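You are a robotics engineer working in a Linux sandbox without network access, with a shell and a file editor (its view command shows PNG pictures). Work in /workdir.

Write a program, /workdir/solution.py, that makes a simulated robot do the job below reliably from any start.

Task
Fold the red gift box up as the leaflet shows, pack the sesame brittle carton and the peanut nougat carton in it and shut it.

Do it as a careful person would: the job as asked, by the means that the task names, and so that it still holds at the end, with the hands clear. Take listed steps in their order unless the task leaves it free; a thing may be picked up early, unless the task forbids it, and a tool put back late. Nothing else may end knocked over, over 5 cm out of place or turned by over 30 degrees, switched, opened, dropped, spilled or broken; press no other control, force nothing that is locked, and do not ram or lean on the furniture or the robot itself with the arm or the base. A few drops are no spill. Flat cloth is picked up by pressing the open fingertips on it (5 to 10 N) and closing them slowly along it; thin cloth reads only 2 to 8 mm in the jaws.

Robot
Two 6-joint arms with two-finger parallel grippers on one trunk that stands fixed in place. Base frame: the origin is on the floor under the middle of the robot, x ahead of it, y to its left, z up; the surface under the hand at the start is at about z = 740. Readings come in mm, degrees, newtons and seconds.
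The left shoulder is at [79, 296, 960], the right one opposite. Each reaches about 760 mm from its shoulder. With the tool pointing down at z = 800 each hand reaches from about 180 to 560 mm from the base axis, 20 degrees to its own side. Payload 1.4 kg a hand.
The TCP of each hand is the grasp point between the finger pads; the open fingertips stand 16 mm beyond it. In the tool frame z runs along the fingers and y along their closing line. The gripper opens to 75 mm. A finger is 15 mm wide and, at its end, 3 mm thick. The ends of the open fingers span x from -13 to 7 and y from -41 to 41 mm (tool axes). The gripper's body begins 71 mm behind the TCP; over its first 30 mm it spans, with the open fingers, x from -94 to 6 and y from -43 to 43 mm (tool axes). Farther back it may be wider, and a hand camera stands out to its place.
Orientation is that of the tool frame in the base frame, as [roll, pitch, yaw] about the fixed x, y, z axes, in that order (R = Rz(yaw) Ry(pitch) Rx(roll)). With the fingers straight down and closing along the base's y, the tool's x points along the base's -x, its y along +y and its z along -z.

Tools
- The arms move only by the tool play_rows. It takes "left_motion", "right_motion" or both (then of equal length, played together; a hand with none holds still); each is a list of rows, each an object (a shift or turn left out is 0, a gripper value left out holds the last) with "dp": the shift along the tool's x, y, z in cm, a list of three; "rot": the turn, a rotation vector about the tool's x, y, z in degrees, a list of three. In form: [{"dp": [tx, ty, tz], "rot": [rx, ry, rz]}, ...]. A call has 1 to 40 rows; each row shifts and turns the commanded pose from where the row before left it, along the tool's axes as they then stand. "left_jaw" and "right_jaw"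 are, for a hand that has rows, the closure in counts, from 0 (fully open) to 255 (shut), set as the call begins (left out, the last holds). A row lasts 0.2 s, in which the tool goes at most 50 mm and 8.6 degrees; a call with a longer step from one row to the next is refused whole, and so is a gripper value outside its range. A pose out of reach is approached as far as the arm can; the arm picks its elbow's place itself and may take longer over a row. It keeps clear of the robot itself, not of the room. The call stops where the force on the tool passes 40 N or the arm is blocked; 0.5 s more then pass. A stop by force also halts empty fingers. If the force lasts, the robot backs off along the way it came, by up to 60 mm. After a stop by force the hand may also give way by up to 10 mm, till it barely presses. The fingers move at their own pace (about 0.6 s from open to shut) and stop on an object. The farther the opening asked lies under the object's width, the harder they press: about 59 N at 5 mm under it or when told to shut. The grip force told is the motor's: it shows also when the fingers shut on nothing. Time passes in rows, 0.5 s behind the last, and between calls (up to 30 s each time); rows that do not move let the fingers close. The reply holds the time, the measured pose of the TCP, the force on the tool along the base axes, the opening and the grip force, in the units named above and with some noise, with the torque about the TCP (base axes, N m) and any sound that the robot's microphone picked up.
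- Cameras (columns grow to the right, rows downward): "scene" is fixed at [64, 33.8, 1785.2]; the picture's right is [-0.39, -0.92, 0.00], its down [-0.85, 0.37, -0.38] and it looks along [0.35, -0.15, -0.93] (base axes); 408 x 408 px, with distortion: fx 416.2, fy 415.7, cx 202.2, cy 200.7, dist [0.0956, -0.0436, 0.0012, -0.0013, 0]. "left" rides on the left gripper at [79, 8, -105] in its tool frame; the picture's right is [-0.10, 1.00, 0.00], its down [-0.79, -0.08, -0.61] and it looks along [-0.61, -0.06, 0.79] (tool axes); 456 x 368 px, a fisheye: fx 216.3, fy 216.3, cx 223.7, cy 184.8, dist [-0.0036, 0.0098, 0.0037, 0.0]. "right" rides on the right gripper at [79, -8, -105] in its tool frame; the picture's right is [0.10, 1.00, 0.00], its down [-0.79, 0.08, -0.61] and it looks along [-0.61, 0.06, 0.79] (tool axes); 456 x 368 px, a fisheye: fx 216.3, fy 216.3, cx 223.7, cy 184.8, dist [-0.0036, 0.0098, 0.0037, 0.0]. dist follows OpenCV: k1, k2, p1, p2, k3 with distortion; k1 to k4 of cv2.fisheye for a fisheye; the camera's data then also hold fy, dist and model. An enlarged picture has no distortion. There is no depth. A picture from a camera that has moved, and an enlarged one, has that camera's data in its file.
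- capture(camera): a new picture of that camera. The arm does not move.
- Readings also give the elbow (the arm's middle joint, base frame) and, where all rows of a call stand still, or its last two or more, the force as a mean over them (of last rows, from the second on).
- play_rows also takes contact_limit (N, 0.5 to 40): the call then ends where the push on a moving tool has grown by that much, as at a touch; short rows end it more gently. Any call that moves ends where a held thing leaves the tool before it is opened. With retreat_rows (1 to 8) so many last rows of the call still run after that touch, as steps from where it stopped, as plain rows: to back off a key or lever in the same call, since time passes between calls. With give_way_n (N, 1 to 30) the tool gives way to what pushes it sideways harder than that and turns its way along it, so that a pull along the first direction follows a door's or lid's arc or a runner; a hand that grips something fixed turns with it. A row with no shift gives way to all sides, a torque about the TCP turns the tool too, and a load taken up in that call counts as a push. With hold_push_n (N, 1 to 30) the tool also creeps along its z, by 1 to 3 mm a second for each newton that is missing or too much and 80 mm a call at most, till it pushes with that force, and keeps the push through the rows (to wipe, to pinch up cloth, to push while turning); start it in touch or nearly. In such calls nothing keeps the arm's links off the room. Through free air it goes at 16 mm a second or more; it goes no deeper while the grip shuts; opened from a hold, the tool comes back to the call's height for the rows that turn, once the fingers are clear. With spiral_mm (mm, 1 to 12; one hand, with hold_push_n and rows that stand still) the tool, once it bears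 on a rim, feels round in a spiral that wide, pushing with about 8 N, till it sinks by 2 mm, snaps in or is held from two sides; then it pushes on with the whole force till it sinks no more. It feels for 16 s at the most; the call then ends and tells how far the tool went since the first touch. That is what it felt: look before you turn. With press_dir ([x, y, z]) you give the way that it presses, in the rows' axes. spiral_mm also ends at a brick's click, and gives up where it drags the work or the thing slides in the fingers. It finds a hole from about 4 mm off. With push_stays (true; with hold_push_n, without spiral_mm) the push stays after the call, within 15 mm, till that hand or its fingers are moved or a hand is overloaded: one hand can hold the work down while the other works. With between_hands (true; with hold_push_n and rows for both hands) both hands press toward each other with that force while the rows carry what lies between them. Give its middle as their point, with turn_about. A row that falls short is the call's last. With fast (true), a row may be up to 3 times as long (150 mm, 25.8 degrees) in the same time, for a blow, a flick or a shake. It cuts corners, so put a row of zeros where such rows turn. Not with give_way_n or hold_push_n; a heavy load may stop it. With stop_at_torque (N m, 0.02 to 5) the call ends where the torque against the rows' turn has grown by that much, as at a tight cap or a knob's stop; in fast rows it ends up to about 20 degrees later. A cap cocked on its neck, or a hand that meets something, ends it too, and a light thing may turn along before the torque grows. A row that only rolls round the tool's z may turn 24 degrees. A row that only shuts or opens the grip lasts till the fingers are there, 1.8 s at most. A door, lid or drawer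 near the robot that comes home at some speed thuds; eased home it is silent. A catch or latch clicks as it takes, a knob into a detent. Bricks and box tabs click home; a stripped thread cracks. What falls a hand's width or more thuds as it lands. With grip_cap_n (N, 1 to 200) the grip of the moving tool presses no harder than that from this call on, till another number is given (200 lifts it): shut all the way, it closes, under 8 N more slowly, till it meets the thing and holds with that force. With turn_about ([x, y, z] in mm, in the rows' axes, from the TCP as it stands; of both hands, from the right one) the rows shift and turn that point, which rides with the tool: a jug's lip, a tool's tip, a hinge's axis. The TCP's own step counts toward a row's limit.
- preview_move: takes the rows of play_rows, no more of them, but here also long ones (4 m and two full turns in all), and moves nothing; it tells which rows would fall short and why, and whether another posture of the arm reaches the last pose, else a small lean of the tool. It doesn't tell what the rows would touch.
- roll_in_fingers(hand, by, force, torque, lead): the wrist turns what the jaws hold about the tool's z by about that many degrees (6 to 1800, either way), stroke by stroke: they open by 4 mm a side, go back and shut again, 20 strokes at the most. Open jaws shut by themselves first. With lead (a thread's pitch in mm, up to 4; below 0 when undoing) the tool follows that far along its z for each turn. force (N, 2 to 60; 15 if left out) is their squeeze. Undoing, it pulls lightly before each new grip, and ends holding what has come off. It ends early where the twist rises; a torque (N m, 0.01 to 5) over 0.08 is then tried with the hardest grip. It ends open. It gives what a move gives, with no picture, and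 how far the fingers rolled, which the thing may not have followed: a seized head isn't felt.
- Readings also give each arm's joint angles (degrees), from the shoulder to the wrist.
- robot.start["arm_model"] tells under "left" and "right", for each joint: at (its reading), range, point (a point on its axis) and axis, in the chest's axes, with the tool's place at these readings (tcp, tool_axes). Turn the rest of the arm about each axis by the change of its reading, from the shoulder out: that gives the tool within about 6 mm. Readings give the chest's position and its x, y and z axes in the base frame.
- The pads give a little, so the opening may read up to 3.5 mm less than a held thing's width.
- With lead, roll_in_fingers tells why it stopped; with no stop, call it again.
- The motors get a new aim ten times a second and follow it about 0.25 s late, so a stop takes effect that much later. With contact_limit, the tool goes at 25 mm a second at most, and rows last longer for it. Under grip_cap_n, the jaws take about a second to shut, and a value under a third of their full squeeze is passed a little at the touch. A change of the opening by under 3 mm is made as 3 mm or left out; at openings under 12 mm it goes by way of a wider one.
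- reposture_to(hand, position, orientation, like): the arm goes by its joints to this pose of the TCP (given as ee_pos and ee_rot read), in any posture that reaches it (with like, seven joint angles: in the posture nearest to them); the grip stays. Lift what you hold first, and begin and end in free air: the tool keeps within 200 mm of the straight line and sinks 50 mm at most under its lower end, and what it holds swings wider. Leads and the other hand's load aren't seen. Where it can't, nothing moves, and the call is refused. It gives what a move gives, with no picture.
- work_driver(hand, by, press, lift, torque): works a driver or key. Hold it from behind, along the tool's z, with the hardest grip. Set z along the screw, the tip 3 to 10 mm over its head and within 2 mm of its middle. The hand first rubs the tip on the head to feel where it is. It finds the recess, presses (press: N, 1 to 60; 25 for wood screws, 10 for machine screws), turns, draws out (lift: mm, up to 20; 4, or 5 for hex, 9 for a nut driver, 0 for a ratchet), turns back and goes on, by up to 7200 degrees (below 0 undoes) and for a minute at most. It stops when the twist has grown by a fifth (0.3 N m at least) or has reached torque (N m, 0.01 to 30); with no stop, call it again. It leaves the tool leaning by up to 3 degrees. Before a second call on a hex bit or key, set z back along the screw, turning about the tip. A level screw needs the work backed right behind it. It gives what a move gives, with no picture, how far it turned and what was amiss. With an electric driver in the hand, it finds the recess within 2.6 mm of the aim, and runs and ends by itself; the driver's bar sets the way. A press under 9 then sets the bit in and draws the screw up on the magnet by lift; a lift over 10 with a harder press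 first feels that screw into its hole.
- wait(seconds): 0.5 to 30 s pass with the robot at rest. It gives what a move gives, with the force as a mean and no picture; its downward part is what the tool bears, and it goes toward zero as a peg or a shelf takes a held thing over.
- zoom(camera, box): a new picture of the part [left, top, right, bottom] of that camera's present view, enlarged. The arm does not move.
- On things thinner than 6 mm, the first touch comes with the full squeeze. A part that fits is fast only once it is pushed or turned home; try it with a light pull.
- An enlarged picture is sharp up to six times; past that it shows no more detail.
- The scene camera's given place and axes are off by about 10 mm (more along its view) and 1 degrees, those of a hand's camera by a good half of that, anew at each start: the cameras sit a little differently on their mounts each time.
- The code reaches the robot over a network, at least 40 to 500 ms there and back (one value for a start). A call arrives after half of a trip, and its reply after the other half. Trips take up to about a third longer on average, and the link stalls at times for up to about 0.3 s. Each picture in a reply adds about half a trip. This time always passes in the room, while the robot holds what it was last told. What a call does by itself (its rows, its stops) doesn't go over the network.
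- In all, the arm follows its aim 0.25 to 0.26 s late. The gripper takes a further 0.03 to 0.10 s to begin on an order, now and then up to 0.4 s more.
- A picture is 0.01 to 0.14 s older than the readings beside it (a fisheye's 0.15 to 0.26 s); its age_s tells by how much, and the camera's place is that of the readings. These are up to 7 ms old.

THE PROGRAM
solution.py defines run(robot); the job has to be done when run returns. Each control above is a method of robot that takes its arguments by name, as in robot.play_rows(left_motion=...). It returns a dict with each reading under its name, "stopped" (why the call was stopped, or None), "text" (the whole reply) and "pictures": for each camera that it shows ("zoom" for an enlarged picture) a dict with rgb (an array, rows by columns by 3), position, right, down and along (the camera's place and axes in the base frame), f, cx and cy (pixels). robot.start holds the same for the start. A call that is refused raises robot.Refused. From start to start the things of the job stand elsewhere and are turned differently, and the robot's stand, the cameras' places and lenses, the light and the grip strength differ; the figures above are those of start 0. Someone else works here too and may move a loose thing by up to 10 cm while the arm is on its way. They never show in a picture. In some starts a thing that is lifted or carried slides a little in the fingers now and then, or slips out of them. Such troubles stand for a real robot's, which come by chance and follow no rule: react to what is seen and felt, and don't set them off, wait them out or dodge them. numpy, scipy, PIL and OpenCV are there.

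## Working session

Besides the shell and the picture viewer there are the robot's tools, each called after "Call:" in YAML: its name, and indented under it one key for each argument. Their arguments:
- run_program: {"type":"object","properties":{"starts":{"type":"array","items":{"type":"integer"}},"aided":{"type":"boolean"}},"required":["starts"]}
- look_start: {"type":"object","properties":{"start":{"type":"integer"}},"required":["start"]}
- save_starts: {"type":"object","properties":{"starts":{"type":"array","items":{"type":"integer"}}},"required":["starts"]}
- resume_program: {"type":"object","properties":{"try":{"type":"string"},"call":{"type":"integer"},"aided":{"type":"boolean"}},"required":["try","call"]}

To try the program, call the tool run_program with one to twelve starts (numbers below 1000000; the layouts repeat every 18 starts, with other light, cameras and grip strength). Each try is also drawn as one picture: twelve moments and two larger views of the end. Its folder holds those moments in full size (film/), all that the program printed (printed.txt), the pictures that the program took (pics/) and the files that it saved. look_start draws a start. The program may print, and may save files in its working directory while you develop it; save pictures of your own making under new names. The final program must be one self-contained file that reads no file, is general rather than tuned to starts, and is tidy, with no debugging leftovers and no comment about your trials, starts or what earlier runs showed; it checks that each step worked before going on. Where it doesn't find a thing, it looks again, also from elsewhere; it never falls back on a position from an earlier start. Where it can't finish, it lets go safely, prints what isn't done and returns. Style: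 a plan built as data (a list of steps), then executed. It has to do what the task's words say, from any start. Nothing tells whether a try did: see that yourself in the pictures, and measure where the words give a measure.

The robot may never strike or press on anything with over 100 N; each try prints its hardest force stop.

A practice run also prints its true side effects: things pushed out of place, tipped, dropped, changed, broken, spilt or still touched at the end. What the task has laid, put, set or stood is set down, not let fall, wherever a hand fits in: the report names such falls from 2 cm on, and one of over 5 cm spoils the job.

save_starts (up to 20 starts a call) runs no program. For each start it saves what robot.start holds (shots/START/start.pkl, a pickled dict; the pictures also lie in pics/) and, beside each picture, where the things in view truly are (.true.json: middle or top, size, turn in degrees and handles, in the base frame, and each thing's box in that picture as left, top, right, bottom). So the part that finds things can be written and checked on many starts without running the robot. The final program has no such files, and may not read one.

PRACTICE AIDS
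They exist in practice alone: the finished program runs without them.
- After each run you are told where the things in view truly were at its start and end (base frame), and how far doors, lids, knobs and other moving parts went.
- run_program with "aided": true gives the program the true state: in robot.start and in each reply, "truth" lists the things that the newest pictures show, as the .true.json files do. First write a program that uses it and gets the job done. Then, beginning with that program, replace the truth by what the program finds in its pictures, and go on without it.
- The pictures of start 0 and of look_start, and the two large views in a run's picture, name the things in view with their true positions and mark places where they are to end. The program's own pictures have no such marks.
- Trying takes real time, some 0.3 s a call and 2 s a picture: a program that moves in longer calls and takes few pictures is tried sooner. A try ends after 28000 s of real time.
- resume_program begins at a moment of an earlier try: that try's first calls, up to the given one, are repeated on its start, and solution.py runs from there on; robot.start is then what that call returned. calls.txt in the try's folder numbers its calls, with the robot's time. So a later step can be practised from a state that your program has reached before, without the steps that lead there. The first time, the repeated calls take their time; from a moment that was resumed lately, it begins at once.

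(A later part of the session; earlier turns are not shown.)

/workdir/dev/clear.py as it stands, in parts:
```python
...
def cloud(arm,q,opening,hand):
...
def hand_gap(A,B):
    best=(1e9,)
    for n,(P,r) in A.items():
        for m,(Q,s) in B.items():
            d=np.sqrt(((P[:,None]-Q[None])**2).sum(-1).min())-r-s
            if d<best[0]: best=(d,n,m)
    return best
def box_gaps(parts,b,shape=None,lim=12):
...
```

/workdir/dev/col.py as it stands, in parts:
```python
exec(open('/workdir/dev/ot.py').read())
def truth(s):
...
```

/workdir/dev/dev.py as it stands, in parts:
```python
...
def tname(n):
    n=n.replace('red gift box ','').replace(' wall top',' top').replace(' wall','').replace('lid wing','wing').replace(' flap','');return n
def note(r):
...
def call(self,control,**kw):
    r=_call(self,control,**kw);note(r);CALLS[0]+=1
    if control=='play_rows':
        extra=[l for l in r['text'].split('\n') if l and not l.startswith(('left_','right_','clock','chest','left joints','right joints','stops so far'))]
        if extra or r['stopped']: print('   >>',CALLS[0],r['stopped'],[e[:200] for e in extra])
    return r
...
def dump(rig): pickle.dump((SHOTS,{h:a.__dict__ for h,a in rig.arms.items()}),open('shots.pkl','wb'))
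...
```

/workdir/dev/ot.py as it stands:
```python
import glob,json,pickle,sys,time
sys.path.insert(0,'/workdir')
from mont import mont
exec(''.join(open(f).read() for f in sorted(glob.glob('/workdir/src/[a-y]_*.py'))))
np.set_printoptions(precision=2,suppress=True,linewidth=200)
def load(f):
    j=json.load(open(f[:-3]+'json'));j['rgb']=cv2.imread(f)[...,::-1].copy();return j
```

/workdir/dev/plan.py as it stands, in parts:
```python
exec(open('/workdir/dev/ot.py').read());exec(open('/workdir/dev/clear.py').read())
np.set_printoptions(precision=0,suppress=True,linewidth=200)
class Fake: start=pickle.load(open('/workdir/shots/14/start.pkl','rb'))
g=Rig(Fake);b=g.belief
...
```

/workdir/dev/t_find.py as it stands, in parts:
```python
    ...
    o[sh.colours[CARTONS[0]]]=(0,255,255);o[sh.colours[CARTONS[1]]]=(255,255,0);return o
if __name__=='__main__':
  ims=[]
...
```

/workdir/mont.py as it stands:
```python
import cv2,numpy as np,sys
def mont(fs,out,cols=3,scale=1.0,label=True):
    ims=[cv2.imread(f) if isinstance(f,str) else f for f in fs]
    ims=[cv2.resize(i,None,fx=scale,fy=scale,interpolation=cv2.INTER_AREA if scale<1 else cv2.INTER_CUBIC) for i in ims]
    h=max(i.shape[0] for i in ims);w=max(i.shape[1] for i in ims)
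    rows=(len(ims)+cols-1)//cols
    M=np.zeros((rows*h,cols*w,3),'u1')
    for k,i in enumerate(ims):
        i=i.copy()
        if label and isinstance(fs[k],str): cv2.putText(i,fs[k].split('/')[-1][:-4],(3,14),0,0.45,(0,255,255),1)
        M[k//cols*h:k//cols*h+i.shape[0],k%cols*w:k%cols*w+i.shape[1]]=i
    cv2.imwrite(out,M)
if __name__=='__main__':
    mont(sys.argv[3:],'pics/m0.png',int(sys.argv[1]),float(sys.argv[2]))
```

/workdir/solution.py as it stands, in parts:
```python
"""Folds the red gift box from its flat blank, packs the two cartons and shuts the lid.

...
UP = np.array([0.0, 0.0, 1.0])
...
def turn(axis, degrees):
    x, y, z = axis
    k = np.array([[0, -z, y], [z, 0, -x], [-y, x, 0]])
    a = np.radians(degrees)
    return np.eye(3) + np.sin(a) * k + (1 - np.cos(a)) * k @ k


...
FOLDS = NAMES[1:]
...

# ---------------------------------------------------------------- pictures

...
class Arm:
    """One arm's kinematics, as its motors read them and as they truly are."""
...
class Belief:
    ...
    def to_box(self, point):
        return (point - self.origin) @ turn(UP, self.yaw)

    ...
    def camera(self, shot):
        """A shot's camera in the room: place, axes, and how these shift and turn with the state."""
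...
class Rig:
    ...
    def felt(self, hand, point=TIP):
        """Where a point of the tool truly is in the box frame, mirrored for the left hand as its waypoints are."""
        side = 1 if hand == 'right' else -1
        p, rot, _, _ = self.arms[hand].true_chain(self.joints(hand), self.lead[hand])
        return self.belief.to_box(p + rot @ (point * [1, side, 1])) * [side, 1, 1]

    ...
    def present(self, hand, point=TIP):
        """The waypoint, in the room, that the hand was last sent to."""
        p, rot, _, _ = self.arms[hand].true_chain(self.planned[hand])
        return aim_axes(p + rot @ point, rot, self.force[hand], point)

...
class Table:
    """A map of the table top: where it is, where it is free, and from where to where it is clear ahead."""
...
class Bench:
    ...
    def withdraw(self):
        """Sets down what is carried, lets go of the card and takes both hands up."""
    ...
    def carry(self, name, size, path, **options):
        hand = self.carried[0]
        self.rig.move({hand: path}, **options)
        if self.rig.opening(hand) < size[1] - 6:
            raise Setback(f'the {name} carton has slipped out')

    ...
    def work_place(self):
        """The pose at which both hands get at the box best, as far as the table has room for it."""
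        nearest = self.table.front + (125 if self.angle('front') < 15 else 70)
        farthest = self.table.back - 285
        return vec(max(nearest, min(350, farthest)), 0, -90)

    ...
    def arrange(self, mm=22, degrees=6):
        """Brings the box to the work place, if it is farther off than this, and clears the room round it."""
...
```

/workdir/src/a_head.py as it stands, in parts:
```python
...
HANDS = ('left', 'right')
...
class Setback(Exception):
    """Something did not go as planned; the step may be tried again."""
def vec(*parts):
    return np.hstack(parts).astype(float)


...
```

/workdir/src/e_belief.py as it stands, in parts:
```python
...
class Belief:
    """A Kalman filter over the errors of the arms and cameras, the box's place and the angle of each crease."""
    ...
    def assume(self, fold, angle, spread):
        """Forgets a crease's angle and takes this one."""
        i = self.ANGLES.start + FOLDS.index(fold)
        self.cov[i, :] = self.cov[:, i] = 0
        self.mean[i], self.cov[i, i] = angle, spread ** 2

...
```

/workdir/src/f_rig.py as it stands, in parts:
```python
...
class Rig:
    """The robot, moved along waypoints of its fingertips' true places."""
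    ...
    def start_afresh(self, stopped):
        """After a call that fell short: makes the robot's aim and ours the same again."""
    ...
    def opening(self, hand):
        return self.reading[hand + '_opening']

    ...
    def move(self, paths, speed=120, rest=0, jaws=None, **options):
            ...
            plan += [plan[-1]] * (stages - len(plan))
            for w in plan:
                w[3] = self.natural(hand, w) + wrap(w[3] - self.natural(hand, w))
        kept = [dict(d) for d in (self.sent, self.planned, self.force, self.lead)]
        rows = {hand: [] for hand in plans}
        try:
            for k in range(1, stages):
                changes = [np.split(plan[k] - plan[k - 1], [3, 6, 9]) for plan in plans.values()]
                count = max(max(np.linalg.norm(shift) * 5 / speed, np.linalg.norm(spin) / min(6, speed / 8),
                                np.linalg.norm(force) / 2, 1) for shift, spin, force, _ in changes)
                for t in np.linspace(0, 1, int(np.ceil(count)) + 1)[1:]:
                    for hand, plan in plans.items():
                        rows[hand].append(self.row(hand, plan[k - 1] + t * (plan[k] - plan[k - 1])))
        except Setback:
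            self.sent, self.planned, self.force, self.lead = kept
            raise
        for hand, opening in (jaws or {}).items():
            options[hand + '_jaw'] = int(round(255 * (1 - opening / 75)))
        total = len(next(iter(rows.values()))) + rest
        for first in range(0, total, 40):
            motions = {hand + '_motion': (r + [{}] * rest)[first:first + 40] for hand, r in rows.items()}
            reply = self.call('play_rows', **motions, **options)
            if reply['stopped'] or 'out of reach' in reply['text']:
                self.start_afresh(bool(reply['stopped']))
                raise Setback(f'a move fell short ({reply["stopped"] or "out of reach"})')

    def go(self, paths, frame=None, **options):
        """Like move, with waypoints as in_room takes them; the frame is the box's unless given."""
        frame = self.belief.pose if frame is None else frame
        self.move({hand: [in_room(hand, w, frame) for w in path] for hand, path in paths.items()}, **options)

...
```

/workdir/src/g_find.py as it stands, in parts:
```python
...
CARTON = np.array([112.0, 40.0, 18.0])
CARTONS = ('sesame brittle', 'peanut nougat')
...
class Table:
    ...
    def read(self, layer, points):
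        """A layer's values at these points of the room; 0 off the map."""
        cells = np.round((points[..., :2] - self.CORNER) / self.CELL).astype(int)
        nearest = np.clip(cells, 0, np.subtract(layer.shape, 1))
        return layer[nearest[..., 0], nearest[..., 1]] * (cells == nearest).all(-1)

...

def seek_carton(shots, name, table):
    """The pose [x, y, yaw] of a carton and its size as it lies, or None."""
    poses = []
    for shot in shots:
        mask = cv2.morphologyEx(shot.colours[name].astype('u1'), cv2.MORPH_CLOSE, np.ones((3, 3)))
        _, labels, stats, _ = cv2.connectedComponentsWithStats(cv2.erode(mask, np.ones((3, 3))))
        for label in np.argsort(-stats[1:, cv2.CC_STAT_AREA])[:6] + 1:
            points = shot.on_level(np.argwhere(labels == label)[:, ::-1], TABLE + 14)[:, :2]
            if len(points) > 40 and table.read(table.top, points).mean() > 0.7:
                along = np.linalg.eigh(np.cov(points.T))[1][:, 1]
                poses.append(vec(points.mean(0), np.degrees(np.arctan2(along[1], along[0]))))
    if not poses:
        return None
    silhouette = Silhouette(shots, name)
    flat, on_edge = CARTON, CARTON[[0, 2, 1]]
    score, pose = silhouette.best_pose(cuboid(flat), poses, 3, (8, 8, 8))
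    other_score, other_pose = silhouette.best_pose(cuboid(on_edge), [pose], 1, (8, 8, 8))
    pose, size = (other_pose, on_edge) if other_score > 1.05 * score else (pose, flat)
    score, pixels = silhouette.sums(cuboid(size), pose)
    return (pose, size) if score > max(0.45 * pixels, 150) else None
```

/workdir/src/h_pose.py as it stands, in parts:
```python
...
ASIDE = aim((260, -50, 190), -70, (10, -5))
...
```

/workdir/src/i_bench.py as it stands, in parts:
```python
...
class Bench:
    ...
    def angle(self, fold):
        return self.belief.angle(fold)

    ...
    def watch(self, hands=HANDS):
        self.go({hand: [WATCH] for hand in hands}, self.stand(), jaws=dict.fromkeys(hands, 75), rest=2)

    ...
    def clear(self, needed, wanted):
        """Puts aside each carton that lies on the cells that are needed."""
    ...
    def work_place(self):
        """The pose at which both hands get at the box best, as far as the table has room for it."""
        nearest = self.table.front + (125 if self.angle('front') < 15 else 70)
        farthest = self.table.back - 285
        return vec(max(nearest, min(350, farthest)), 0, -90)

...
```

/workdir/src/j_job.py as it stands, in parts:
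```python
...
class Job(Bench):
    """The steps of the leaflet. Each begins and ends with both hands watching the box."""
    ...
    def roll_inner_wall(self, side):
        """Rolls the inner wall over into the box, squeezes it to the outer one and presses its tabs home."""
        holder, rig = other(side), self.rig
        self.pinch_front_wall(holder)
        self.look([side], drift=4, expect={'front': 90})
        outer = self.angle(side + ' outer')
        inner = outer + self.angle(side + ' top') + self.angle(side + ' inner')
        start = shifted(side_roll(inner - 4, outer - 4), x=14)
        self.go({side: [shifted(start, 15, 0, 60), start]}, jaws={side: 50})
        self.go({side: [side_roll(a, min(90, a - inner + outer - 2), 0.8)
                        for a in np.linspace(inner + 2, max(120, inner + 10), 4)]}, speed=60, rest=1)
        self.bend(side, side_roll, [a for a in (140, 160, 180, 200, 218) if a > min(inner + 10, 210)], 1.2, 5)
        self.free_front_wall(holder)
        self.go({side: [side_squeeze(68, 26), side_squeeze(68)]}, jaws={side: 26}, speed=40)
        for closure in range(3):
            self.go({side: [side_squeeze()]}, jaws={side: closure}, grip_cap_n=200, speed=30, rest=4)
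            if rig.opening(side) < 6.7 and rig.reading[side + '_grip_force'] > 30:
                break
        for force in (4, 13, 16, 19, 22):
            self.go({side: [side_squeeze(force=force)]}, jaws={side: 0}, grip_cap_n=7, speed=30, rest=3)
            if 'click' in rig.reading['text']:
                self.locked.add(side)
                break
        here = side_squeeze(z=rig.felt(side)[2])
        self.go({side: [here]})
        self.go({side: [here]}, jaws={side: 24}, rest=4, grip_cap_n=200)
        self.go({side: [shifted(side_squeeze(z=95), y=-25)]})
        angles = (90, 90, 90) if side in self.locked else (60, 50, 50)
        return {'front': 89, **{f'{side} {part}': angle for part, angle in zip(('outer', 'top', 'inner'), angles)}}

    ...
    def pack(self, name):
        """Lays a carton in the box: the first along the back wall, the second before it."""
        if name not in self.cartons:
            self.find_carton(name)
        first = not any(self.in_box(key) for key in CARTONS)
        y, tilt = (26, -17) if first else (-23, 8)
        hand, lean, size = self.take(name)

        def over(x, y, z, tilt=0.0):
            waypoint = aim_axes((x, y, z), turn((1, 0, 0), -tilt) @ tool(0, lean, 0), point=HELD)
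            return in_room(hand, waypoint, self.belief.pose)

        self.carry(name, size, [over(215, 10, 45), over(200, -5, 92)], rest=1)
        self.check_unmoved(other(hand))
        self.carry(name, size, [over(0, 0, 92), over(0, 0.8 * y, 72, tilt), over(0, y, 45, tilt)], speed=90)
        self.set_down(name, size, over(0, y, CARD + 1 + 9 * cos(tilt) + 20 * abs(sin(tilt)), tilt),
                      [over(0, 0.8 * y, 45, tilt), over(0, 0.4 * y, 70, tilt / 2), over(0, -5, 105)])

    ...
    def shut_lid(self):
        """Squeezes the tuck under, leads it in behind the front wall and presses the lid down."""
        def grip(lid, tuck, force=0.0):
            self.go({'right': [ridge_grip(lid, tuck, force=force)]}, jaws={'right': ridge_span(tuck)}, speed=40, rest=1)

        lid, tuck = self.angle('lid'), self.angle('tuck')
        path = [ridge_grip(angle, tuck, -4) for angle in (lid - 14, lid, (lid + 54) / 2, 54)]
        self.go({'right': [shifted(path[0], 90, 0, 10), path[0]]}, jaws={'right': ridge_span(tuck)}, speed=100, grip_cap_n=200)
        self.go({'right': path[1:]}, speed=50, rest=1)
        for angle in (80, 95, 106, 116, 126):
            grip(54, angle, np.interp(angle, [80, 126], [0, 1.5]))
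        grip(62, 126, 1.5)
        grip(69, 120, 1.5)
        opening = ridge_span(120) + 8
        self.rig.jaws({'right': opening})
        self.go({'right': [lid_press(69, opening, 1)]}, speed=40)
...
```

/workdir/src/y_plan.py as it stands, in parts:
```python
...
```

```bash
        self.go({'right': [lid_press(80, opening, 2), lid_press(90, opening, 3)]}, speed=30, rest=5)
        self.go({'right': [shifted(lid_press(90, opening), z=50)]})
        return {'lid': 88, 'tuck': 90}


E
cat > src/y_plan.py <<'E'
# ---------------------------------------------------------------- the plan

TRIES = 3


def bent(*limits):
    """A check that each of these creases, given with its least angle, is bent at least so far."""
    return lambda job: all(job.angle(fold) >= least for fold, least in limits)


def make_plan():
    """The steps in their order: what each is called, what it does, the creases it moves and its check."""
    plan = [Step('lift the front wall', Job.lift_front_wall, ['front'], bent(('front', 21))),
            Step('lift a wing', Job.lift_wing, ['right wing'], bent(('right wing', 4))),
            Step('raise the back wall', Job.raise_back_wall, ['back', 'lid', 'right wing'], bent(('back', 78))),
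            Step('raise the front wall', Job.raise_front_wall, ['front'], bent(('front', 78)))]
    plan += [Step(f'fold the {side} {wall} ear in', partial(Job.fold_ear, hand=side, wall=wall),
                  [f'{side} {wall} ear', wall], bent((f'{side} {wall} ear', 72)))
             for side in ('right', 'left') for wall in ('back', 'front')]
    plan += [Step('set the back wall upright', Job.straighten_back_wall, ['back'], bent(('back', 82)))]
    plan += [Step(f'raise the {side} side wall', partial(Job.raise_side_wall, side=side),
                  [side + ' outer', 'front'], bent((side + ' outer', 30))) for side in ('right', 'left')]
    plan += [Step(f'roll the {side} inner wall in', partial(Job.roll_inner_wall, side=side),
                  [side + ' outer', side + ' top', side + ' inner'], partial(Job.stands_locked, side=side))
             for side in ('left', 'right')]
    plan += [Step(f'pack the {name} carton', partial(Job.pack, name=name), [], partial(Job.in_box, name=name))
             for name in CARTONS]
    lid = ['lid', 'tuck', 'left wing', 'right wing']
    plan += [Step('fold the wings', Job.fold_wings, lid, bent(('left wing', 42), ('right wing', 42))),
             Step('fold the tuck', Job.fold_tuck, lid, bent(('tuck', 50))),
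             Step('lead the wings into the box', Job.enter_wings, lid, bent(('lid', 22), ('left wing', 75), ('right wing', 75))),
             Step('shut the lid', Job.shut_lid, lid, bent(('lid', 84)))]
    return plan


def carry_out(job, step):
    """Does a step till its check is met; returns whether it is."""
    job.loose, sure = step.creases, True
    for tries_left in range(TRIES, -1, -1):
        try:
            if not sure:
                job.find_box()
            sure = False
            if step.check(job) or not tries_left:
                break
            job.arrange()
            expected = step.action(job)
            job.watch()
            job.look(drift=4, expect=expected)
            sure = True
        except Setback as setback:
            print(f'{step.name}: {setback}')
            job.withdraw()
    return step.check(job)


E
sed -i 's/^from functools import cached_property/from collections import namedtuple\nfrom functools import cached_property, partial/' src/a_head.py
python3 - <<'E'
p='/workdir/src/y_plan.py';s=open(p).read()
s=s.replace("TRIES = 3\n","Step = namedtuple('Step', 'name action creases check')\nTRIES = 4\n")
s=s.replace('''    plan = [Step('lift the front wall',''','''    plan = [Step('find the blank and the cartons', Job.survey, [], lambda job: len(job.cartons) == len(CARTONS)),
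            Step('lay the blank square before the robot', Job.lay_out, [], lambda job: job.laid_out),
            Step('lift the front wall',''')
s=s.replace('''            if not sure:
                job.find_box()''','''            if job.table and not sure:
                job.find_box()''')
s=s.replace('''            job.arrange()
''','''            if job.laid_out:
                job.arrange()
''')
open(p,'w').write(s)
p='/workdir/src/j_job.py';s=open(p).read()
s=s.replace('''        self.loose = set()          # creases that the step under way may have left at any angle
''','''        self.laid_out = False
''')
s=s.replace('''    def pin(self''','''    def lay_out(self):
        self.arrange(8, 3)
        self.learn_arms()
        self.laid_out = True

    def pin(self''')
s=s.replace('''    def pack(self''','''    def stands_locked(self, side):
        return side in self.locked and self.angle(side + ' outer') > 82

    def pack(self''')
s=s.replace("        return {}\n","")
open(p,'w').write(s)
p='/workdir/src/i_bench.py';s=open(p).read()
s=s.replace('''        self.belief.mean[Belief.BOX] = 350, 0, -90
''','''        self.loose = []             # creases that the step under way may have left at any angle
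        self.moved = 0.0            # how far the box was from where the last look expected it
        self.belief.mean[Belief.BOX] = 350, 0, -90
''')
open(p,'w').write(s)
E
cat > src/z_run.py <<'E'
def run(robot):
    job, plan = Job(robot), make_plan()
    for number, step in enumerate(plan):
        if not carry_out(job, step):
            job.withdraw()
            print('Not done:', '; '.join(step.name for step in plan[number:]))
            return
    print('The box is folded, packed and shut.')
E
python3 build.py final && python3 -c "import solution"; wc solution.py
```

```text
 1773 10715 88319 solution.py
```

```bash
cd /workdir; cat > dev/dry.py <<'E'
exec(open('/workdir/dev/ot.py').read());exec(open('/workdir/dev/clear.py').read())
class Fake:
    start=pickle.load(open('/workdir/shots/14/start.pkl','rb'))
    class Refused(Exception): pass
LOG=[];OP={h:75 for h in HANDS};TH=[1.5]
def call(self,control,**k):
    for h in HANDS:
        if h+'_jaw' in k: OP[h]=max(TH[0],75*(1-k[h+'_jaw']/255))
        self.reading[h+'_opening']=OP[h];self.reading[h+'_grip_force']=50
    self.reading['text']='click';self.reading['stopped']=None;return self.reading
Rig.call=call
_j=Rig.joints
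Rig.joints=lambda s,h:s.planned[h] if h in s.planned else _j(s,h)
_row=Rig.row;ROWS={h:[] for h in HANDS}
def row(s,h,w):
    r=_row(s,h,w);ROWS[h].append(s.planned[h].copy())
    if np.linalg.norm(r['dp'])>5 or np.linalg.norm(r['rot'])>8.6: print('   LONG ROW',h,np.round(w[:6]),np.linalg.norm(r['dp']),np.linalg.norm(r['rot']))
    return r
Rig.row=row
_move=Rig.move
def move(s,paths,**k):
    for h in HANDS: ROWS[h]=[]
    _move(s,paths,**k);n=max(map(len,ROWS.values()));f=sys._getframe(1)
    while f.f_code.co_name in('go','both','carry','jaws','<dictcomp>','attempt'): f=f.f_back
    for i in range(n): LOG.append(('%s:%d'%(f.f_code.co_name,f.f_lineno),{h:(ROWS[h][i] if ROWS[h] else s.planned[h],OP[h]) for h in HANDS},list(paths)))
Rig.move=move
def look(s,hands=HANDS,drift=2,expect=None):
    for f,a in(expect or {}).items(): s.belief.assume(f,a,1)
    s.moved=0;return [None]
Job.look=look;Rig.shot=lambda *a:None;Rig.learn_fingers=lambda *a:2;Belief.put_in_room=lambda *a:None
def dry(x,y,yaw,only=None,lim=6):
    job=Job(Fake);b=job.belief;g=job.rig;print('=== box',x,y,yaw)
    for h in HANDS: g.arms[h].error[:]=0
    b.mean[b.BOX]=x,y,yaw;job.watch();C={CARTONS[0]:vec(x+200,y+175,0),CARTONS[1]:vec(x+200,y+240,0)}
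    job.cartons={n:(p,CARTON) for n,p in C.items()};globals()['seek_carton']=lambda s,n,t:(C[n],CARTON)
    def fc(n,shots=()): job.cartons[n]=(vec(x,y,0),CARTON)
    job.find_carton=fc;job.arrange=lambda *a:None
    for st in make_plan()[1:]:
        LOG.clear();S0=b.shape;TH[0]=38 if 'pack' in st.name else 1.5
        try: ex=st.action(job);job.watch();job.look(expect=ex)
        except Setback as e: print(st.name,'SETBACK',e);job.watch();continue
        if only and not any(o in st.name for o in only): continue
        S1=b.shape;W={}
        def put(k,v,tag):
            if v<W.get(k,(lim,))[0]: W[k]=(v,tag)
        for tag,Q,moving in LOG[::2]:
            Cl={h:cloud(g.arms[h],*Q[h],h) for h in HANDS};d=hand_gap(Cl['left'],Cl['right']);put('hands %s-%s'%d[1:],d[0]-12,tag)
            for h in moving:
                q=Q[h][0];L=g.arms[h].limits;r=np.minimum(q-L[:,0],L[:,1]-q);put(h[0]+' J%d'%(1+r.argmin()),r.min(),tag)
                A,B=box_gaps(Cl[h],b,S0,lim),box_gaps(Cl[h],b,S1,lim)
                for k in A:
                    if k in B: put(h[0]+' %s/%s'%k,max(A[k],B[k]),tag)
        print(st.name,len(LOG),'|','; '.join('%s=%.0f@%s'%(k,*v) for k,v in W.items()),flush=True)
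if __name__=='__main__':
    for a in sys.argv[1].split('/'): dry(*map(float,a.split(',')),only=sys.argv[2:])
E
time python3 dev/dry.py 350,0,-90/285,0,-90
```

```text
=== box 350.0 0.0 -90.0
lay the blank square before the robot 139 | 
lift the front wall 90 | 
lift a wing 100 | 
raise the back wall 160 | 
raise the front wall 77 | 
fold the right back ear in 106 | 
fold the right front ear in 107 | r tip/front=5@bend:1432; r finger/front=3@bend:1432
fold the left back ear in 106 | 
fold the left front ear in 107 | 
set the back wall upright 72 | l tip/left back ear=-0@straighten_back_wall:1564
raise the right side wall 83 | l tip/front=3@pinch:1373; l finger/front=4@pinch:1373; l finger/left front ear=6@raise_side_wall:1578
raise the left side wall 83 | r tip/front=-1@raise_side_wall:1578; r finger/front=-1@raise_side_wall:1578; r finger/right front ear=6@raise_side_wall:1578
roll the left inner wall in 87 | r tip/front=-1@pinch:1373; r finger/front=-0@pinch:1373; l tip/left front ear=-1@roll_inner_wall:1602; l finger/left front ear=0@roll_inner_wall:1611
roll the right inner wall in 86 | r tip/right front ear=-0@roll_inner_wall:1602; r finger/right front ear=0@roll_inner_wall:1611; r tip/right outer=4@roll_inner_wall:1600
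pack the sesame brittle carton 102 | l plate/left wing=4@pack:1632; l finger/left wing=5@pack:1632; l tip/back=5@set_down:1257
   LONG ROW right [ 309. -161.  894.  245.  -11.  -32.] 1.8048874151961145 8.953152458505363
pack the peanut nougat carton 101 | l finger/front=0@set_down:1256; l tip/front=3@set_down:1256
fold the wings 97 | 
fold the tuck 54 | r tip/lid=1@fold_tuck:1662; r tip/tuck=4@fold_tuck:1662; r finger/lid=3@fold_tuck:1662; r finger/tuck=4@fold_tuck:1662; r finger/right wing=2@fold_tuck:1662
lead the wings into the box 70 | l tip/lid=5@enter_wings:1680; l tip/left wing=5@enter_wings:1682; r tip/lid=5@enter_wings:1680; r tip/right wing=6@enter_wings:1680; l finger/left wing=3@enter_wings:1681; r finger/right wing=3@enter_wings:1681
shut the lid 58 | hands finger-j5=1@shut_lid:1700
=== box 285.0 0.0 -90.0
lay the blank square before the robot 139 | 
lift the front wall 90 | 
lift a wing 100 | 
raise the back wall 160 | 
raise the front wall 77 | 
fold the right back ear in 106 | r J3=6@fold_ear:1552
fold the right front ear in 107 | r tip/front=5@bend:1432; r finger/front=3@bend:1432
fold the left back ear in 106 | l J3=6@fold_ear:1552
fold the left front ear in 107 | 
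set the back wall upright 72 | l tip/left back ear=-0@straighten_back_wall:1564
raise the right side wall 83 | l tip/front=3@pinch:1373; l finger/front=4@pinch:1373; l finger/left front ear=6@raise_side_wall:1578
raise the left side wall 83 | r tip/front=-1@raise_side_wall:1578; r finger/front=-1@raise_side_wall:1578; r finger/right front ear=6@raise_side_wall:1578
roll the left inner wall in 87 | r tip/front=-1@pinch:1373; r finger/front=-0@pinch:1373; l tip/left front ear=-1@roll_inner_wall:1602; l finger/left front ear=0@roll_inner_wall:1611
roll the right inner wall in 86 | r tip/right front ear=-0@roll_inner_wall:1602; r finger/right front ear=-0@roll_inner_wall:1611; r tip/right outer=4@roll_inner_wall:1600
pack the sesame brittle carton 102 | l plate/left wing=4@pack:1632; l finger/left wing=5@pack:1632; l tip/back=5@set_down:1257
   LONG ROW right [ 244. -161.  894.  245.  -11.  -32.] 1.7081629951280908 8.924175823884758
pack the peanut nougat carton 101 | l finger/front=0@set_down:1256; l tip/front=3@set_down:1256
fold the wings 97 | r J3=5@fold_wings:1655; l J3=5@fold_wings:1655
fold the tuck 54 | r J4=0@fold_tuck:1662; r tip/lid=1@fold_tuck:1662; r tip/tuck=4@fold_tuck:1662; r finger/lid=3@fold_tuck:1662; r finger/tuck=4@fold_tuck:1662; r finger/right wing=2@fold_tuck:1662; r J3=0@fold_tuck:1668
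lead the wings into the box 70 | l tip/lid=5@enter_wings:1680; l tip/left wing=5@enter_wings:1682; r tip/lid=5@enter_wings:1680; r tip/right wing=6@enter_wings:1680; l finger/left wing=3@enter_wings:1681; r finger/right wing=3@enter_wings:1681
shut the lid 58 | hands finger-j5=-6@shut_lid:1700; hands plate-j5=3@shut_lid:1700
real	0m34.255s
user	0m34.188s
sys	0m0.060s
```

```bash
cd /workdir; python3 - <<'E'
p='/workdir/src/f_rig.py';s=open(p).read()
s=s.replace('''                count = max(max(np.linalg.norm(shift) * 5 / speed, np.linalg.norm(spin) / min(6, speed / 8),
                                np.linalg.norm(force) / 2, 1) for shift, spin, force, _ in changes)''','''                count = max(max(np.linalg.norm(shift) * 5 / speed, 1,
                                np.linalg.norm(spin) / min(5, speed / 8) + np.linalg.norm(force) / 2)
                            for shift, spin, force, _ in changes)''')
s=s.replace('''            reply = self.call('play_rows', **motions, **options)
''','''            try:
                reply = self.call('play_rows', **motions, **options)
            except self.robot.Refused as refusal:
                self.start_afresh(False)
                raise Setback(f'a move was refused ({refusal})')
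''')
open(p,'w').write(s)
p='/workdir/src/i_bench.py';s=open(p).read()
s=s.replace("        farthest = self.table.back - 285\n","        farthest = self.table.back - (200 if all(map(self.in_box, CARTONS)) else 285)\n")
open(p,'w').write(s)
p='/workdir/src/j_job.py';s=open(p).read()
s=s.replace('''        lid, tuck = self.angle('lid'), self.angle('tuck')
        path''','''        lid, tuck = self.angle('lid'), self.angle('tuck')
        self.go({'left': [ASIDE]})
        path''')
open(p,'w').write(s)
E
cat > dev/dry2.sh <<'E'
python3 dev/dry.py $1 "${@:2}" | sed -E 's/(; )?[lr] (tip|finger)\/[a-z ]+=-?[0-9]+@[a-z_]+:[0-9]+//g' | grep -v '| $'
E
(bash dev/dry2.sh 412,0,-90/372,20,-84/372,-20,-96 > /tmp/a.txt &  bash dev/dry2.sh 328,-20,-84/328,20,-96/268,20,-84/268,-20,-96 > /tmp/b.txt; wait); cat /tmp/a.txt /tmp/b.txt
```

```text
=== box 412.0 0.0 -90.0
lift the front wall 92 | hands j5-fore=3@prise:1474
fold the wings 113 | l J4=0@fold_wings:1652
lead the wings into the box 78 | l J4=0@enter_wings:1682; r J4=0@enter_wings:1682
shut the lid 79 | r J4=3@shut_lid:1698
=== box 372.0 20.0 -84.0
lift the front wall 92 | hands j5-fore=2@prise:1474
pack the sesame brittle carton 112 | l plate/left wing=2@pack:1637
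lead the wings into the box 78 | r J4=3@enter_wings:1682
=== box 372.0 -20.0 -96.0
pack the sesame brittle carton 112 | ; l plate/left wing=2@pack:1637
fold the wings 113 | l J4=0@fold_wings:1652
lead the wings into the box 78 | l J4=3@enter_wings:1682
=== box 328.0 -20.0 -84.0
pack the sesame brittle carton 112 | l plate/left wing=2@pack:1637
fold the tuck 61 | r J4=5@fold_tuck:1665; r J6=1@watch:1118
=== box 328.0 20.0 -96.0
pack the sesame brittle carton 112 | ; l plate/left wing=2@pack:1637
fold the wings 113 | l J4=0@fold_wings:1652
fold the tuck 61 | r J4=3@fold_tuck:1667; r J3=1@fold_tuck:1673
=== box 268.0 20.0 -84.0
fold the left back ear in 116 | l J3=0@fold_ear:1557
fold the left front ear in 119 | l J3=3@fold_ear:1554
raise the left side wall 91 | ; l J3=4@raise_side_wall:1586
pack the sesame brittle carton 112 | l plate/left wing=2@pack:1637
fold the wings 113 | l J3=2@fold_wings:1660
fold the tuck 61 | r J4=2@fold_tuck:1667; r J3=1@fold_tuck:1673
=== box 268.0 -20.0 -96.0
raise the back wall 163 | r J3=4@bend:1437
fold the right back ear in 116 | r J3=0@fold_ear:1557
fold the right front ear in 119 | r J3=3@fold_ear:1554
raise the right side wall 91 | ; r J3=4@raise_side_wall:1586
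pack the sesame brittle carton 112 | ; l plate/left wing=2@pack:1637
fold the wings 113 | r J3=2@fold_wings:1660
fold the tuck 61 | r J3=0@fold_tuck:1672; r J4=0@fold_tuck:1667
```

```bash
cd /workdir; python3 - <<'E'
p='/workdir/src/j_job.py';s=open(p).read()
s=s.replace('''        self.carry(name, size, [over(215, 10, 45), over(200, -5, 92)], rest=1)
''','''        beside = vec(over(215, -10, 45)[:3], self.carried[1][3:])
        self.carry(name, size, [beside, over(205, -25, 92)], rest=1)
''')
open(p,'w').write(s)
p='/workdir/src/y_plan.py';s=open(p).read()
s=s.replace("                job.arrange()\n","                job.arrange(*((12, 3.5) if 'tuck' in step.creases else (22, 6)))\n")
open(p,'w').write(s)
E
cat > dev/harness.py <<'E'
import pickle,base64,zlib,time,traceback,sys
np.set_printoptions(precision=1,suppress=True,linewidth=200)
TRUTH={};FRESH=set();CALLS=[0];LOOKS=[];LOG=open('log.txt','w');CLOCK=[0];NOTES=[]
def log(*a): LOG.write('%4d %4.0f '%(CALLS[0],CLOCK[0])+' '.join(map(str,a))+'\n');LOG.flush()
_print=print
def print(*a): log('!!',*a);NOTES.append(' '.join(map(str,a))[:110])
def tname(n): return n.replace('red gift box ','').replace(' wall top',' top').replace(' wall','').replace('lid wing','wing').replace(' flap','').replace(' carton','')
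def note(r):
    for t in r.get('truth',[]): TRUTH[tname(t['name'])]=t;FRESH.add(tname(t['name']))
def caller():
    f=sys._getframe(2);o=[]
    while f:
        if f.f_code.co_name not in('go','move','<dictcomp>','<listcomp>','call','jaws','shot','carry_out','run','both','look','hlook') and 'self' in f.f_locals and isinstance(f.f_locals['self'],Bench): o.append('%s:%d'%(f.f_code.co_name,f.f_lineno))
        f=f.f_back
    return '<'.join(o[:2])
_call=Rig.call
def call(self,control,**kw):
    r=_call(self,control,**kw);CALLS[0]+=1;CLOCK[0]=r.get('clock',CLOCK[0])
    if control=='play_rows': FRESH.clear()
    note(r)
    if control=='play_rows':
        extra=[l[:160] for l in r['text'].split('\n') if l and not l.startswith(('left_','right_','clock','chest','left joints','right joints','stops so far'))]
        s=''
        for h in HANDS:
            if h+'_motion' in kw:
                w=self.present(h);R=turn(UP,self.belief.yaw);d=self.felt(h)*[1 if h=='right' else -1,1,1]-self.belief.to_box(w[:3])
                s+=' %s%s d%s F%s o%.1f'%(h[0],self.belief.to_box(w[:3]).round().astype(int),d.round().astype(int),(vec(r[h+'_force'])@R).round().astype(int),r[h+'_opening'])
        log('  mv',caller(),s,r['stopped'] or '',extra or '')
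        if PEEK and any(p in caller() for p in PEEK):
            r2=_call(self,'capture',camera='scene');CALLS[0]+=1;note(r2);log('     peek',tangles(),tbox())
    return r
Rig.call=call
def short(n): return ''.join(w[0] for w in n.split()) if ' ' in n else n
def tangles(): return ' '.join(short(n)+'=%.0f'%TRUTH[n]['now'] for n in FOLDS if n in FRESH and abs(TRUTH[n]['now'])>0.7 and abs(TRUTH[n]['now']-90)>2.6)
def tbox():
    t=TRUTH.get('red gift box');return '' if 'red gift box' not in FRESH else '(%d %d %d%s)'%(*t['centre'][:2],t['yaw'],' tilt %d'%t['tilt'] if t['tilt'] else '')
def cmp(b):
    o=[]
    for n in FOLDS:
        a=b.angle(n);t=TRUTH[n]['now'] if n in FRESH else None
        if (t is not None and abs(t-a)>3) or(abs(a)>2 and abs(a-90)>3): o.append(short(n)+'=%.0f'%a+('' if t is None else '/%.0f'%t)+('*' if t is not None and abs(t-a)>5 else ''))
    return ' '.join(o)
_shot=Rig.shot
def shot(self,camera,box=None):
    s=_shot(self,camera,box);s.call=CALLS[0];return s
Rig.shot=shot
def meta(s): return dict(call=s.call,camera=s.camera,mount=s.mount,play=s.play,q=s.q,lead=s.lead)
_match=match_box
def match_box(belief,shots,drift):
    rec=dict(mean=belief.mean.copy(),cov=belief.cov.copy(),drift=drift,shots=[meta(s) for s in shots],truth={n:TRUTH[n] for n in FRESH})
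    share=_match(belief,shots,drift);LOOKS.append(rec);rec['after']=belief.mean.copy()
    log('  look',caller(),''.join(s.camera[0] for s in shots),'%.2f'%share,belief.pose,tbox(),cmp(belief));return share
_seek=seek_carton
def seek_carton(shots,name,table):
    r=_seek(shots,name,table);t=TRUTH.get(name) if name in FRESH or len(shots)>2 else None
    log('  carton',caller(),name[:6],len(shots),r and(r[0],r[1][2]),t and(t['centre'],t['yaw'],t['tilt']));return r
def flat(o): return {k:v for k,v in o.__dict__.items() if k not in('rig','belief','arms','robot','go','table')}
def checkpoint(job,k):
    rig=job.rig;d=flat(rig);d['reading']={k:v for k,v in rig.reading.items() if k not in('pictures','truth')}
    pickle.dump(dict(step=k,calls=CALLS[0],rig=d,belief=flat(rig.belief),arms={h:flat(a) for h,a in rig.arms.items()},job=flat(job),table=job.table.__dict__),open('ck_%02d.pkl'%k,'wb'))
def restore(robot):
    d=pickle.loads(zlib.decompress(base64.b64decode(STATE)))
    rig=Rig.__new__(Rig);rig.__dict__.update(d['rig']);rig.robot=robot;rig.arms={}
    for h in HANDS: a=rig.arms[h]=Arm.__new__(Arm);a.__dict__.update(d['arms'][h])
    b=rig.belief=Belief.__new__(Belief);b.__dict__.update(d['belief']);b.arms=rig.arms
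    for h in HANDS: rig.arms[h].error=b.mean[b.ARM[h]]
    job=Job.__new__(Job);job.__dict__.update(d['job']);job.rig,job.belief,job.go=rig,b,rig.go
    job.table=Table.__new__(Table);job.table.__dict__.update(d['table']);CALLS[0]=d['calls'];note(robot.start)
    return job,d['step']
def run(robot):
    note(robot.start);job,k0=restore(robot) if STATE else(Job(robot),0);plan=make_plan();k=k0;ok=True;t0=time.time()
    try:
        for k in range(k0,min(len(plan),UNTIL)):
            step=plan[k];log('STEP',k,step.name);n=[0]
            def counted(job,act=step.action):
                n[0]+=1
                if n[0]>1: NOTES.append('again %d'%k);log('!! again',step.name)
                return act(job)
            ok=carry_out(job,step._replace(action=counted))
            if not ok: job.withdraw();break
            checkpoint(job,k+1)
            if k==0: log('table',job.table.front,job.table.back,job.work_place());cv2.imwrite('map.png',np.dstack([job.table.free*255]*2+[job.table.top*255])[::-1,::-1])
            if step.name in globals().get('AFTER',{}): AFTER[step.name](job)
    except Exception: ok=False;log(traceback.format_exc());NOTES.append(traceback.format_exc()[-300:])
    pickle.dump((LOOKS,{h:a.__dict__ for h,a in job.rig.arms.items()}),open('looks.pkl','wb'))
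    log('END',ok,k);_print('OK' if ok else 'FAILED','step',k,'t=%.0f real=%.0f'%(CLOCK[0],time.time()-t0),' | '.join(NOTES)[:700])
E
cat > build.py <<'E'
import sys,glob,base64,zlib,pickle,argparse
a=argparse.ArgumentParser();a.add_argument('mode');a.add_argument('--ck');a.add_argument('--until',type=int,default=99);a.add_argument('--peek',default='');a.add_argument('--extra');a=a.parse_args()
s=''.join(open(f).read() for f in sorted(glob.glob('/workdir/src/[a-y]_*.py')))
if a.mode=='final': s+=open('/workdir/src/z_run.py').read()
else:
    ck=None
    if a.ck:
        r,k=a.ck.split(':');f=glob.glob('/workdir/runs/%s*/ck_%02d.pkl'%(r,int(k)))[0];ck=open(f,'rb').read();print('resume',f.split('/')[-2],'call',pickle.loads(ck)['calls'])
    s+='UNTIL=%d;PEEK=%r\nSTATE=%r\n'%(a.until,[p for p in a.peek.split(',') if p],ck and base64.b64encode(zlib.compress(ck)))
    s+=open('/workdir/dev/harness.py').read()
    if a.extra: s+=open('/workdir/dev/%s.py'%a.extra).read()
compile(s,'solution.py','exec');open('/workdir/solution.py','w').write(s)
E
python3 build.py dev
```

```text
(no output)
```

Call:
run_program:
  starts: [0,3]
  aided: true

```text
start 0: the program ran to its end; ended at 313 s after 162 calls; force stops 2, the hardest at 40 N; side effects: none; picture: runs/056_start0/film.png
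truly, at the start (base frame, mm): red gift box middle [400.0, -45.0, 741.0], turned -127.0 degrees; sesame brittle carton middle [547.0, 163.0, 749.0], turned -32.0 degrees; red gift box inside top [404.0, -48.0, 742.0], turned -127.0 degrees; peanut nougat carton middle [327.0, 317.0, 749.0], turned -29.0 degrees; price ticket middle [386.0, -440.0, 768.0], turned -90.0 degrees; catch cup middle [335.0, -548.0, 757.0], turned -82.0 degrees; wheel housing middle [465.0, -540.0, 783.0], turned -96.0 degrees; ticket rest middle [385.0, -440.0, 749.0], turned -90.0 degrees; red gift box left front ear middle [395.0, 83.0, 741.0], turned to -0.0 degrees (shut 90.0, open 0.0); dispenser stand middle [433.0, -680.0, 790.0], turned -90.0 degrees; green lead middle [372.0, 440.0, 742.0]; red gift box front wall middle [335.0, 4.0, 741.0], turned to 0.0 degrees (shut 90.0, open 0.0); red gift box left inner wall middle [502.0, 91.0, 741.0], turned to 0.0 degrees (shut 90.0, open 0.0); red gift box left wall top middle [483.0, 66.0, 741.0], turned to 0.0 degrees (shut 90.0, open 0.0); red gift box left outer wall middle [465.0, 41.0, 741.0], turned to -0.0 degrees (shut 90.0, open 0.0); green round plug middle [492.0, 418.0, 746.0], turned -90.0 degrees
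truly, at the end (base frame, mm): red gift box middle [370.0, 1.0, 741.0], turned -91.0 degrees; sesame brittle carton middle [547.0, 163.0, 749.0], turned -32.0 degrees; red gift box inside top [374.0, 1.0, 742.0], turned -91.0 degrees; peanut nougat carton middle [327.0, 317.0, 749.0], turned -29.0 degrees; red gift box left inner wall middle [373.0, 170.0, 741.0], turned to 0.1 degrees (shut 90.0, open 0.0); red gift box right inner wall middle [367.0, -169.0, 741.0], turned to 0.1 degrees (shut 90.0, open 0.0); red gift box left wall top middle [373.0, 140.0, 741.0], turned to -0.1 degrees (shut 90.0, open 0.0); red gift box right wall top middle [368.0, -138.0, 741.0], turned to -0.1 degrees (shut 90.0, open 0.0); red gift box left outer wall middle [372.0, 108.0, 741.0], turned to 0.1 degrees (shut 90.0, open 0.0); red gift box right outer wall middle [368.0, -107.0, 741.0], turned to 0.1 degrees (shut 90.0, open 0.0); red gift box left front ear middle [291.0, 102.0, 741.0], turned to 0.0 degrees (shut 90.0, open 0.0); red gift box right front ear middle [287.0, -97.0, 741.0], turned to 0.1 degrees (shut 90.0, open 0.0); red gift box left back ear middle [453.0, 99.0, 741.0], turned to 0.1 degrees (shut 90.0, open 0.0); red gift box right back ear middle [449.0, -100.0, 741.0], turned to 0.3 degrees (shut 90.0, open 0.0); red gift box front wall middle [288.0, 2.0, 741.0], turned to -0.0 degrees (shut 90.0, open 0.0); red gift box back wall middle [453.0, -1.0, 741.0], turned to -0.0 degrees (shut 90.0, open 0.0)
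truly, parts that move: red gift box left front ear turns from 90 (shut) to 0 (open) degrees: -0 at the start, -0 to 0.1 on the way, 0 at the end; red gift box front wall turns from 90 (shut) to 0 (open) degrees: 0 at the start, 0 to 0.1 on the way, -0 at the end; red gift box left inner wall turns from 90 (shut) to 0 (open) degrees: 0 at the start, 0 to 0.1 on the way, 0.1 at the end; red gift box left wall top turns from 90 (shut) to 0 (open) degrees: 0 at the start, -0.1 to 0.1 on the way, -0.1 at the end; red gift box left outer wall turns from 90 (shut) to 0 (open) degrees: -0 at the start, -0 to 0.2 on the way, 0.1 at the end; red gift box right inner wall turns from 90 (shut) to 0 (open) degrees: 0 at the start, 0 to 0.2 on the way, 0.1 at the end; red gift box right wall top turns from 90 (shut) to 0 (open) degrees: 0 at the start, -0.1 to 0.2 on the way, -0.1 at the end; red gift box right outer wall turns from 90 (shut) to 0 (open) degrees: -0 at the start, -0.1 to 0.1 on the way, 0.1 at the end
FAILED step 2 t=312 real=343 lay the blank square before the robot: a move fell short (stopped in row 2 (left hand): the force on the tool  | again 1 | lift the front wall: a move fell short (stopped in row 11 (right hand): the force on the tool passed its limit | again 2 | again 2 | again 2

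start 3: the program ran to its end; ended at 316 s after 188 calls; force stops 0; side effects: none; picture: runs/056_start3/film.png
truly, at the start (base frame, mm): red gift box middle [336.0, -95.0, 741.0], turned -116.0 degrees; sesame brittle carton middle [476.0, 72.0, 750.0], turned -6.0 degrees; red gift box inside top [339.0, -97.0, 742.0], turned -116.0 degrees; peanut nougat carton middle [455.0, 179.0, 749.0], turned 102.0 degrees; red gift box left inner wall middle [410.0, 57.0, 741.0], turned to -0.0 degrees (shut 90.0, open 0.0); red gift box left wall top middle [396.0, 30.0, 741.0], turned to -0.0 degrees (shut 90.0, open 0.0); green round plug middle [392.0, 368.0, 746.0], turned -90.0 degrees; red gift box left front ear middle [306.0, 30.0, 741.0], turned to -0.0 degrees (shut 90.0, open 0.0); red gift box left outer wall middle [383.0, 1.0, 741.0], turned to 0.0 degrees (shut 90.0, open 0.0); red gift box right outer wall middle [289.0, -192.0, 741.0], turned to -0.0 degrees (shut 90.0, open 0.0); red gift box right wall top middle [275.0, -220.0, 741.0], turned to -0.0 degrees (shut 90.0, open 0.0); red gift box right front ear middle [219.0, -149.0, 741.0], turned to -0.0 degrees (shut 90.0, open 0.0); red gift box front wall middle [262.0, -59.0, 741.0], turned to -0.0 degrees (shut 90.0, open 0.0); red gift box right back ear middle [365.0, -220.0, 741.0], turned to 0.0 degrees (shut 90.0, open 0.0); green flat plug middle [391.0, 412.0, 745.0], turned -90.0 degrees; red gift box back wall middle [410.0, -131.0, 741.0], turned to 0.0 degrees (shut 90.0, open 0.0)
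truly, at the end (base frame, mm): red gift box middle [316.0, 2.0, 741.0], turned -90.0 degrees; sesame brittle carton middle [539.0, 254.0, 749.0], turned 0.0 degrees; red gift box inside top [320.0, 2.0, 742.0], turned -90.0 degrees; peanut nougat carton middle [417.0, 260.0, 749.0], turned 90.0 degrees; red gift box right inner wall middle [316.0, -167.0, 741.0], turned to 0.1 degrees (shut 90.0, open 0.0); red gift box right wall top middle [316.0, -136.0, 741.0], turned to -0.1 degrees (shut 90.0, open 0.0); red gift box left inner wall middle [317.0, 172.0, 741.0], turned to 0.1 degrees (shut 90.0, open 0.0); red gift box left wall top middle [316.0, 141.0, 741.0], turned to -0.1 degrees (shut 90.0, open 0.0); red gift box right outer wall middle [316.0, -105.0, 741.0], turned to 0.0 degrees (shut 90.0, open 0.0); red gift box left outer wall middle [316.0, 110.0, 741.0], turned to 0.0 degrees (shut 90.0, open 0.0); red gift box right front ear middle [236.0, -97.0, 741.0], turned to 0.1 degrees (shut 90.0, open 0.0); red gift box left front ear middle [236.0, 102.0, 741.0], turned to 0.0 degrees (shut 90.0, open 0.0); red gift box right back ear middle [397.0, -97.0, 741.0], turned to 0.2 degrees (shut 90.0, open 0.0); red gift box left back ear middle [397.0, 102.0, 741.0], turned to 0.1 degrees (shut 90.0, open 0.0); red gift box front wall middle [234.0, 2.0, 741.0], turned to 0.0 degrees (shut 90.0, open 0.0); red gift box back wall middle [399.0, 2.0, 741.0], turned to -0.0 degrees (shut 90.0, open 0.0)
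truly, parts that move: red gift box left inner wall turns from 90 (shut) to 0 (open) degrees: -0 at the start, -0 to 0.2 on the way, 0.1 at the end; red gift box left wall top turns from 90 (shut) to 0 (open) degrees: -0 at the start, -0.1 to 0.3 on the way, -0.1 at the end; red gift box left front ear turns from 90 (shut) to 0 (open) degrees: -0 at the start, -0 to 0.1 on the way, 0 at the end; red gift box left outer wall turns from 90 (shut) to 0 (open) degrees: 0 at the start, 0 to 0 on the way, 0 at the end; red gift box right outer wall turns from 90 (shut) to 0 (open) degrees: -0 at the start, -0 to -0 on the way, 0 at the end; red gift box right wall top turns from 90 (shut) to 0 (open) degrees: -0 at the start, -0.1 to 0.1 on the way, -0.1 at the end; red gift box right front ear turns from 90 (shut) to 0 (open) degrees: -0 at the start, -0 to 0.1 on the way, 0.1 at the end; red gift box front wall turns from 90 (shut) to 0 (open) degrees: -0 at the start, -0 to 0.1 on the way, 0 at the end
FAILED step 2 t=316 real=341 lift the front wall: a move fell short (out of reach) | again 2 | lift the front wall: a move fell short (out of reach) | again 2 | lift the front wall: a move fell short (out of reach) | again 2 | lift the front wall: a move fell short (out of reach)
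```

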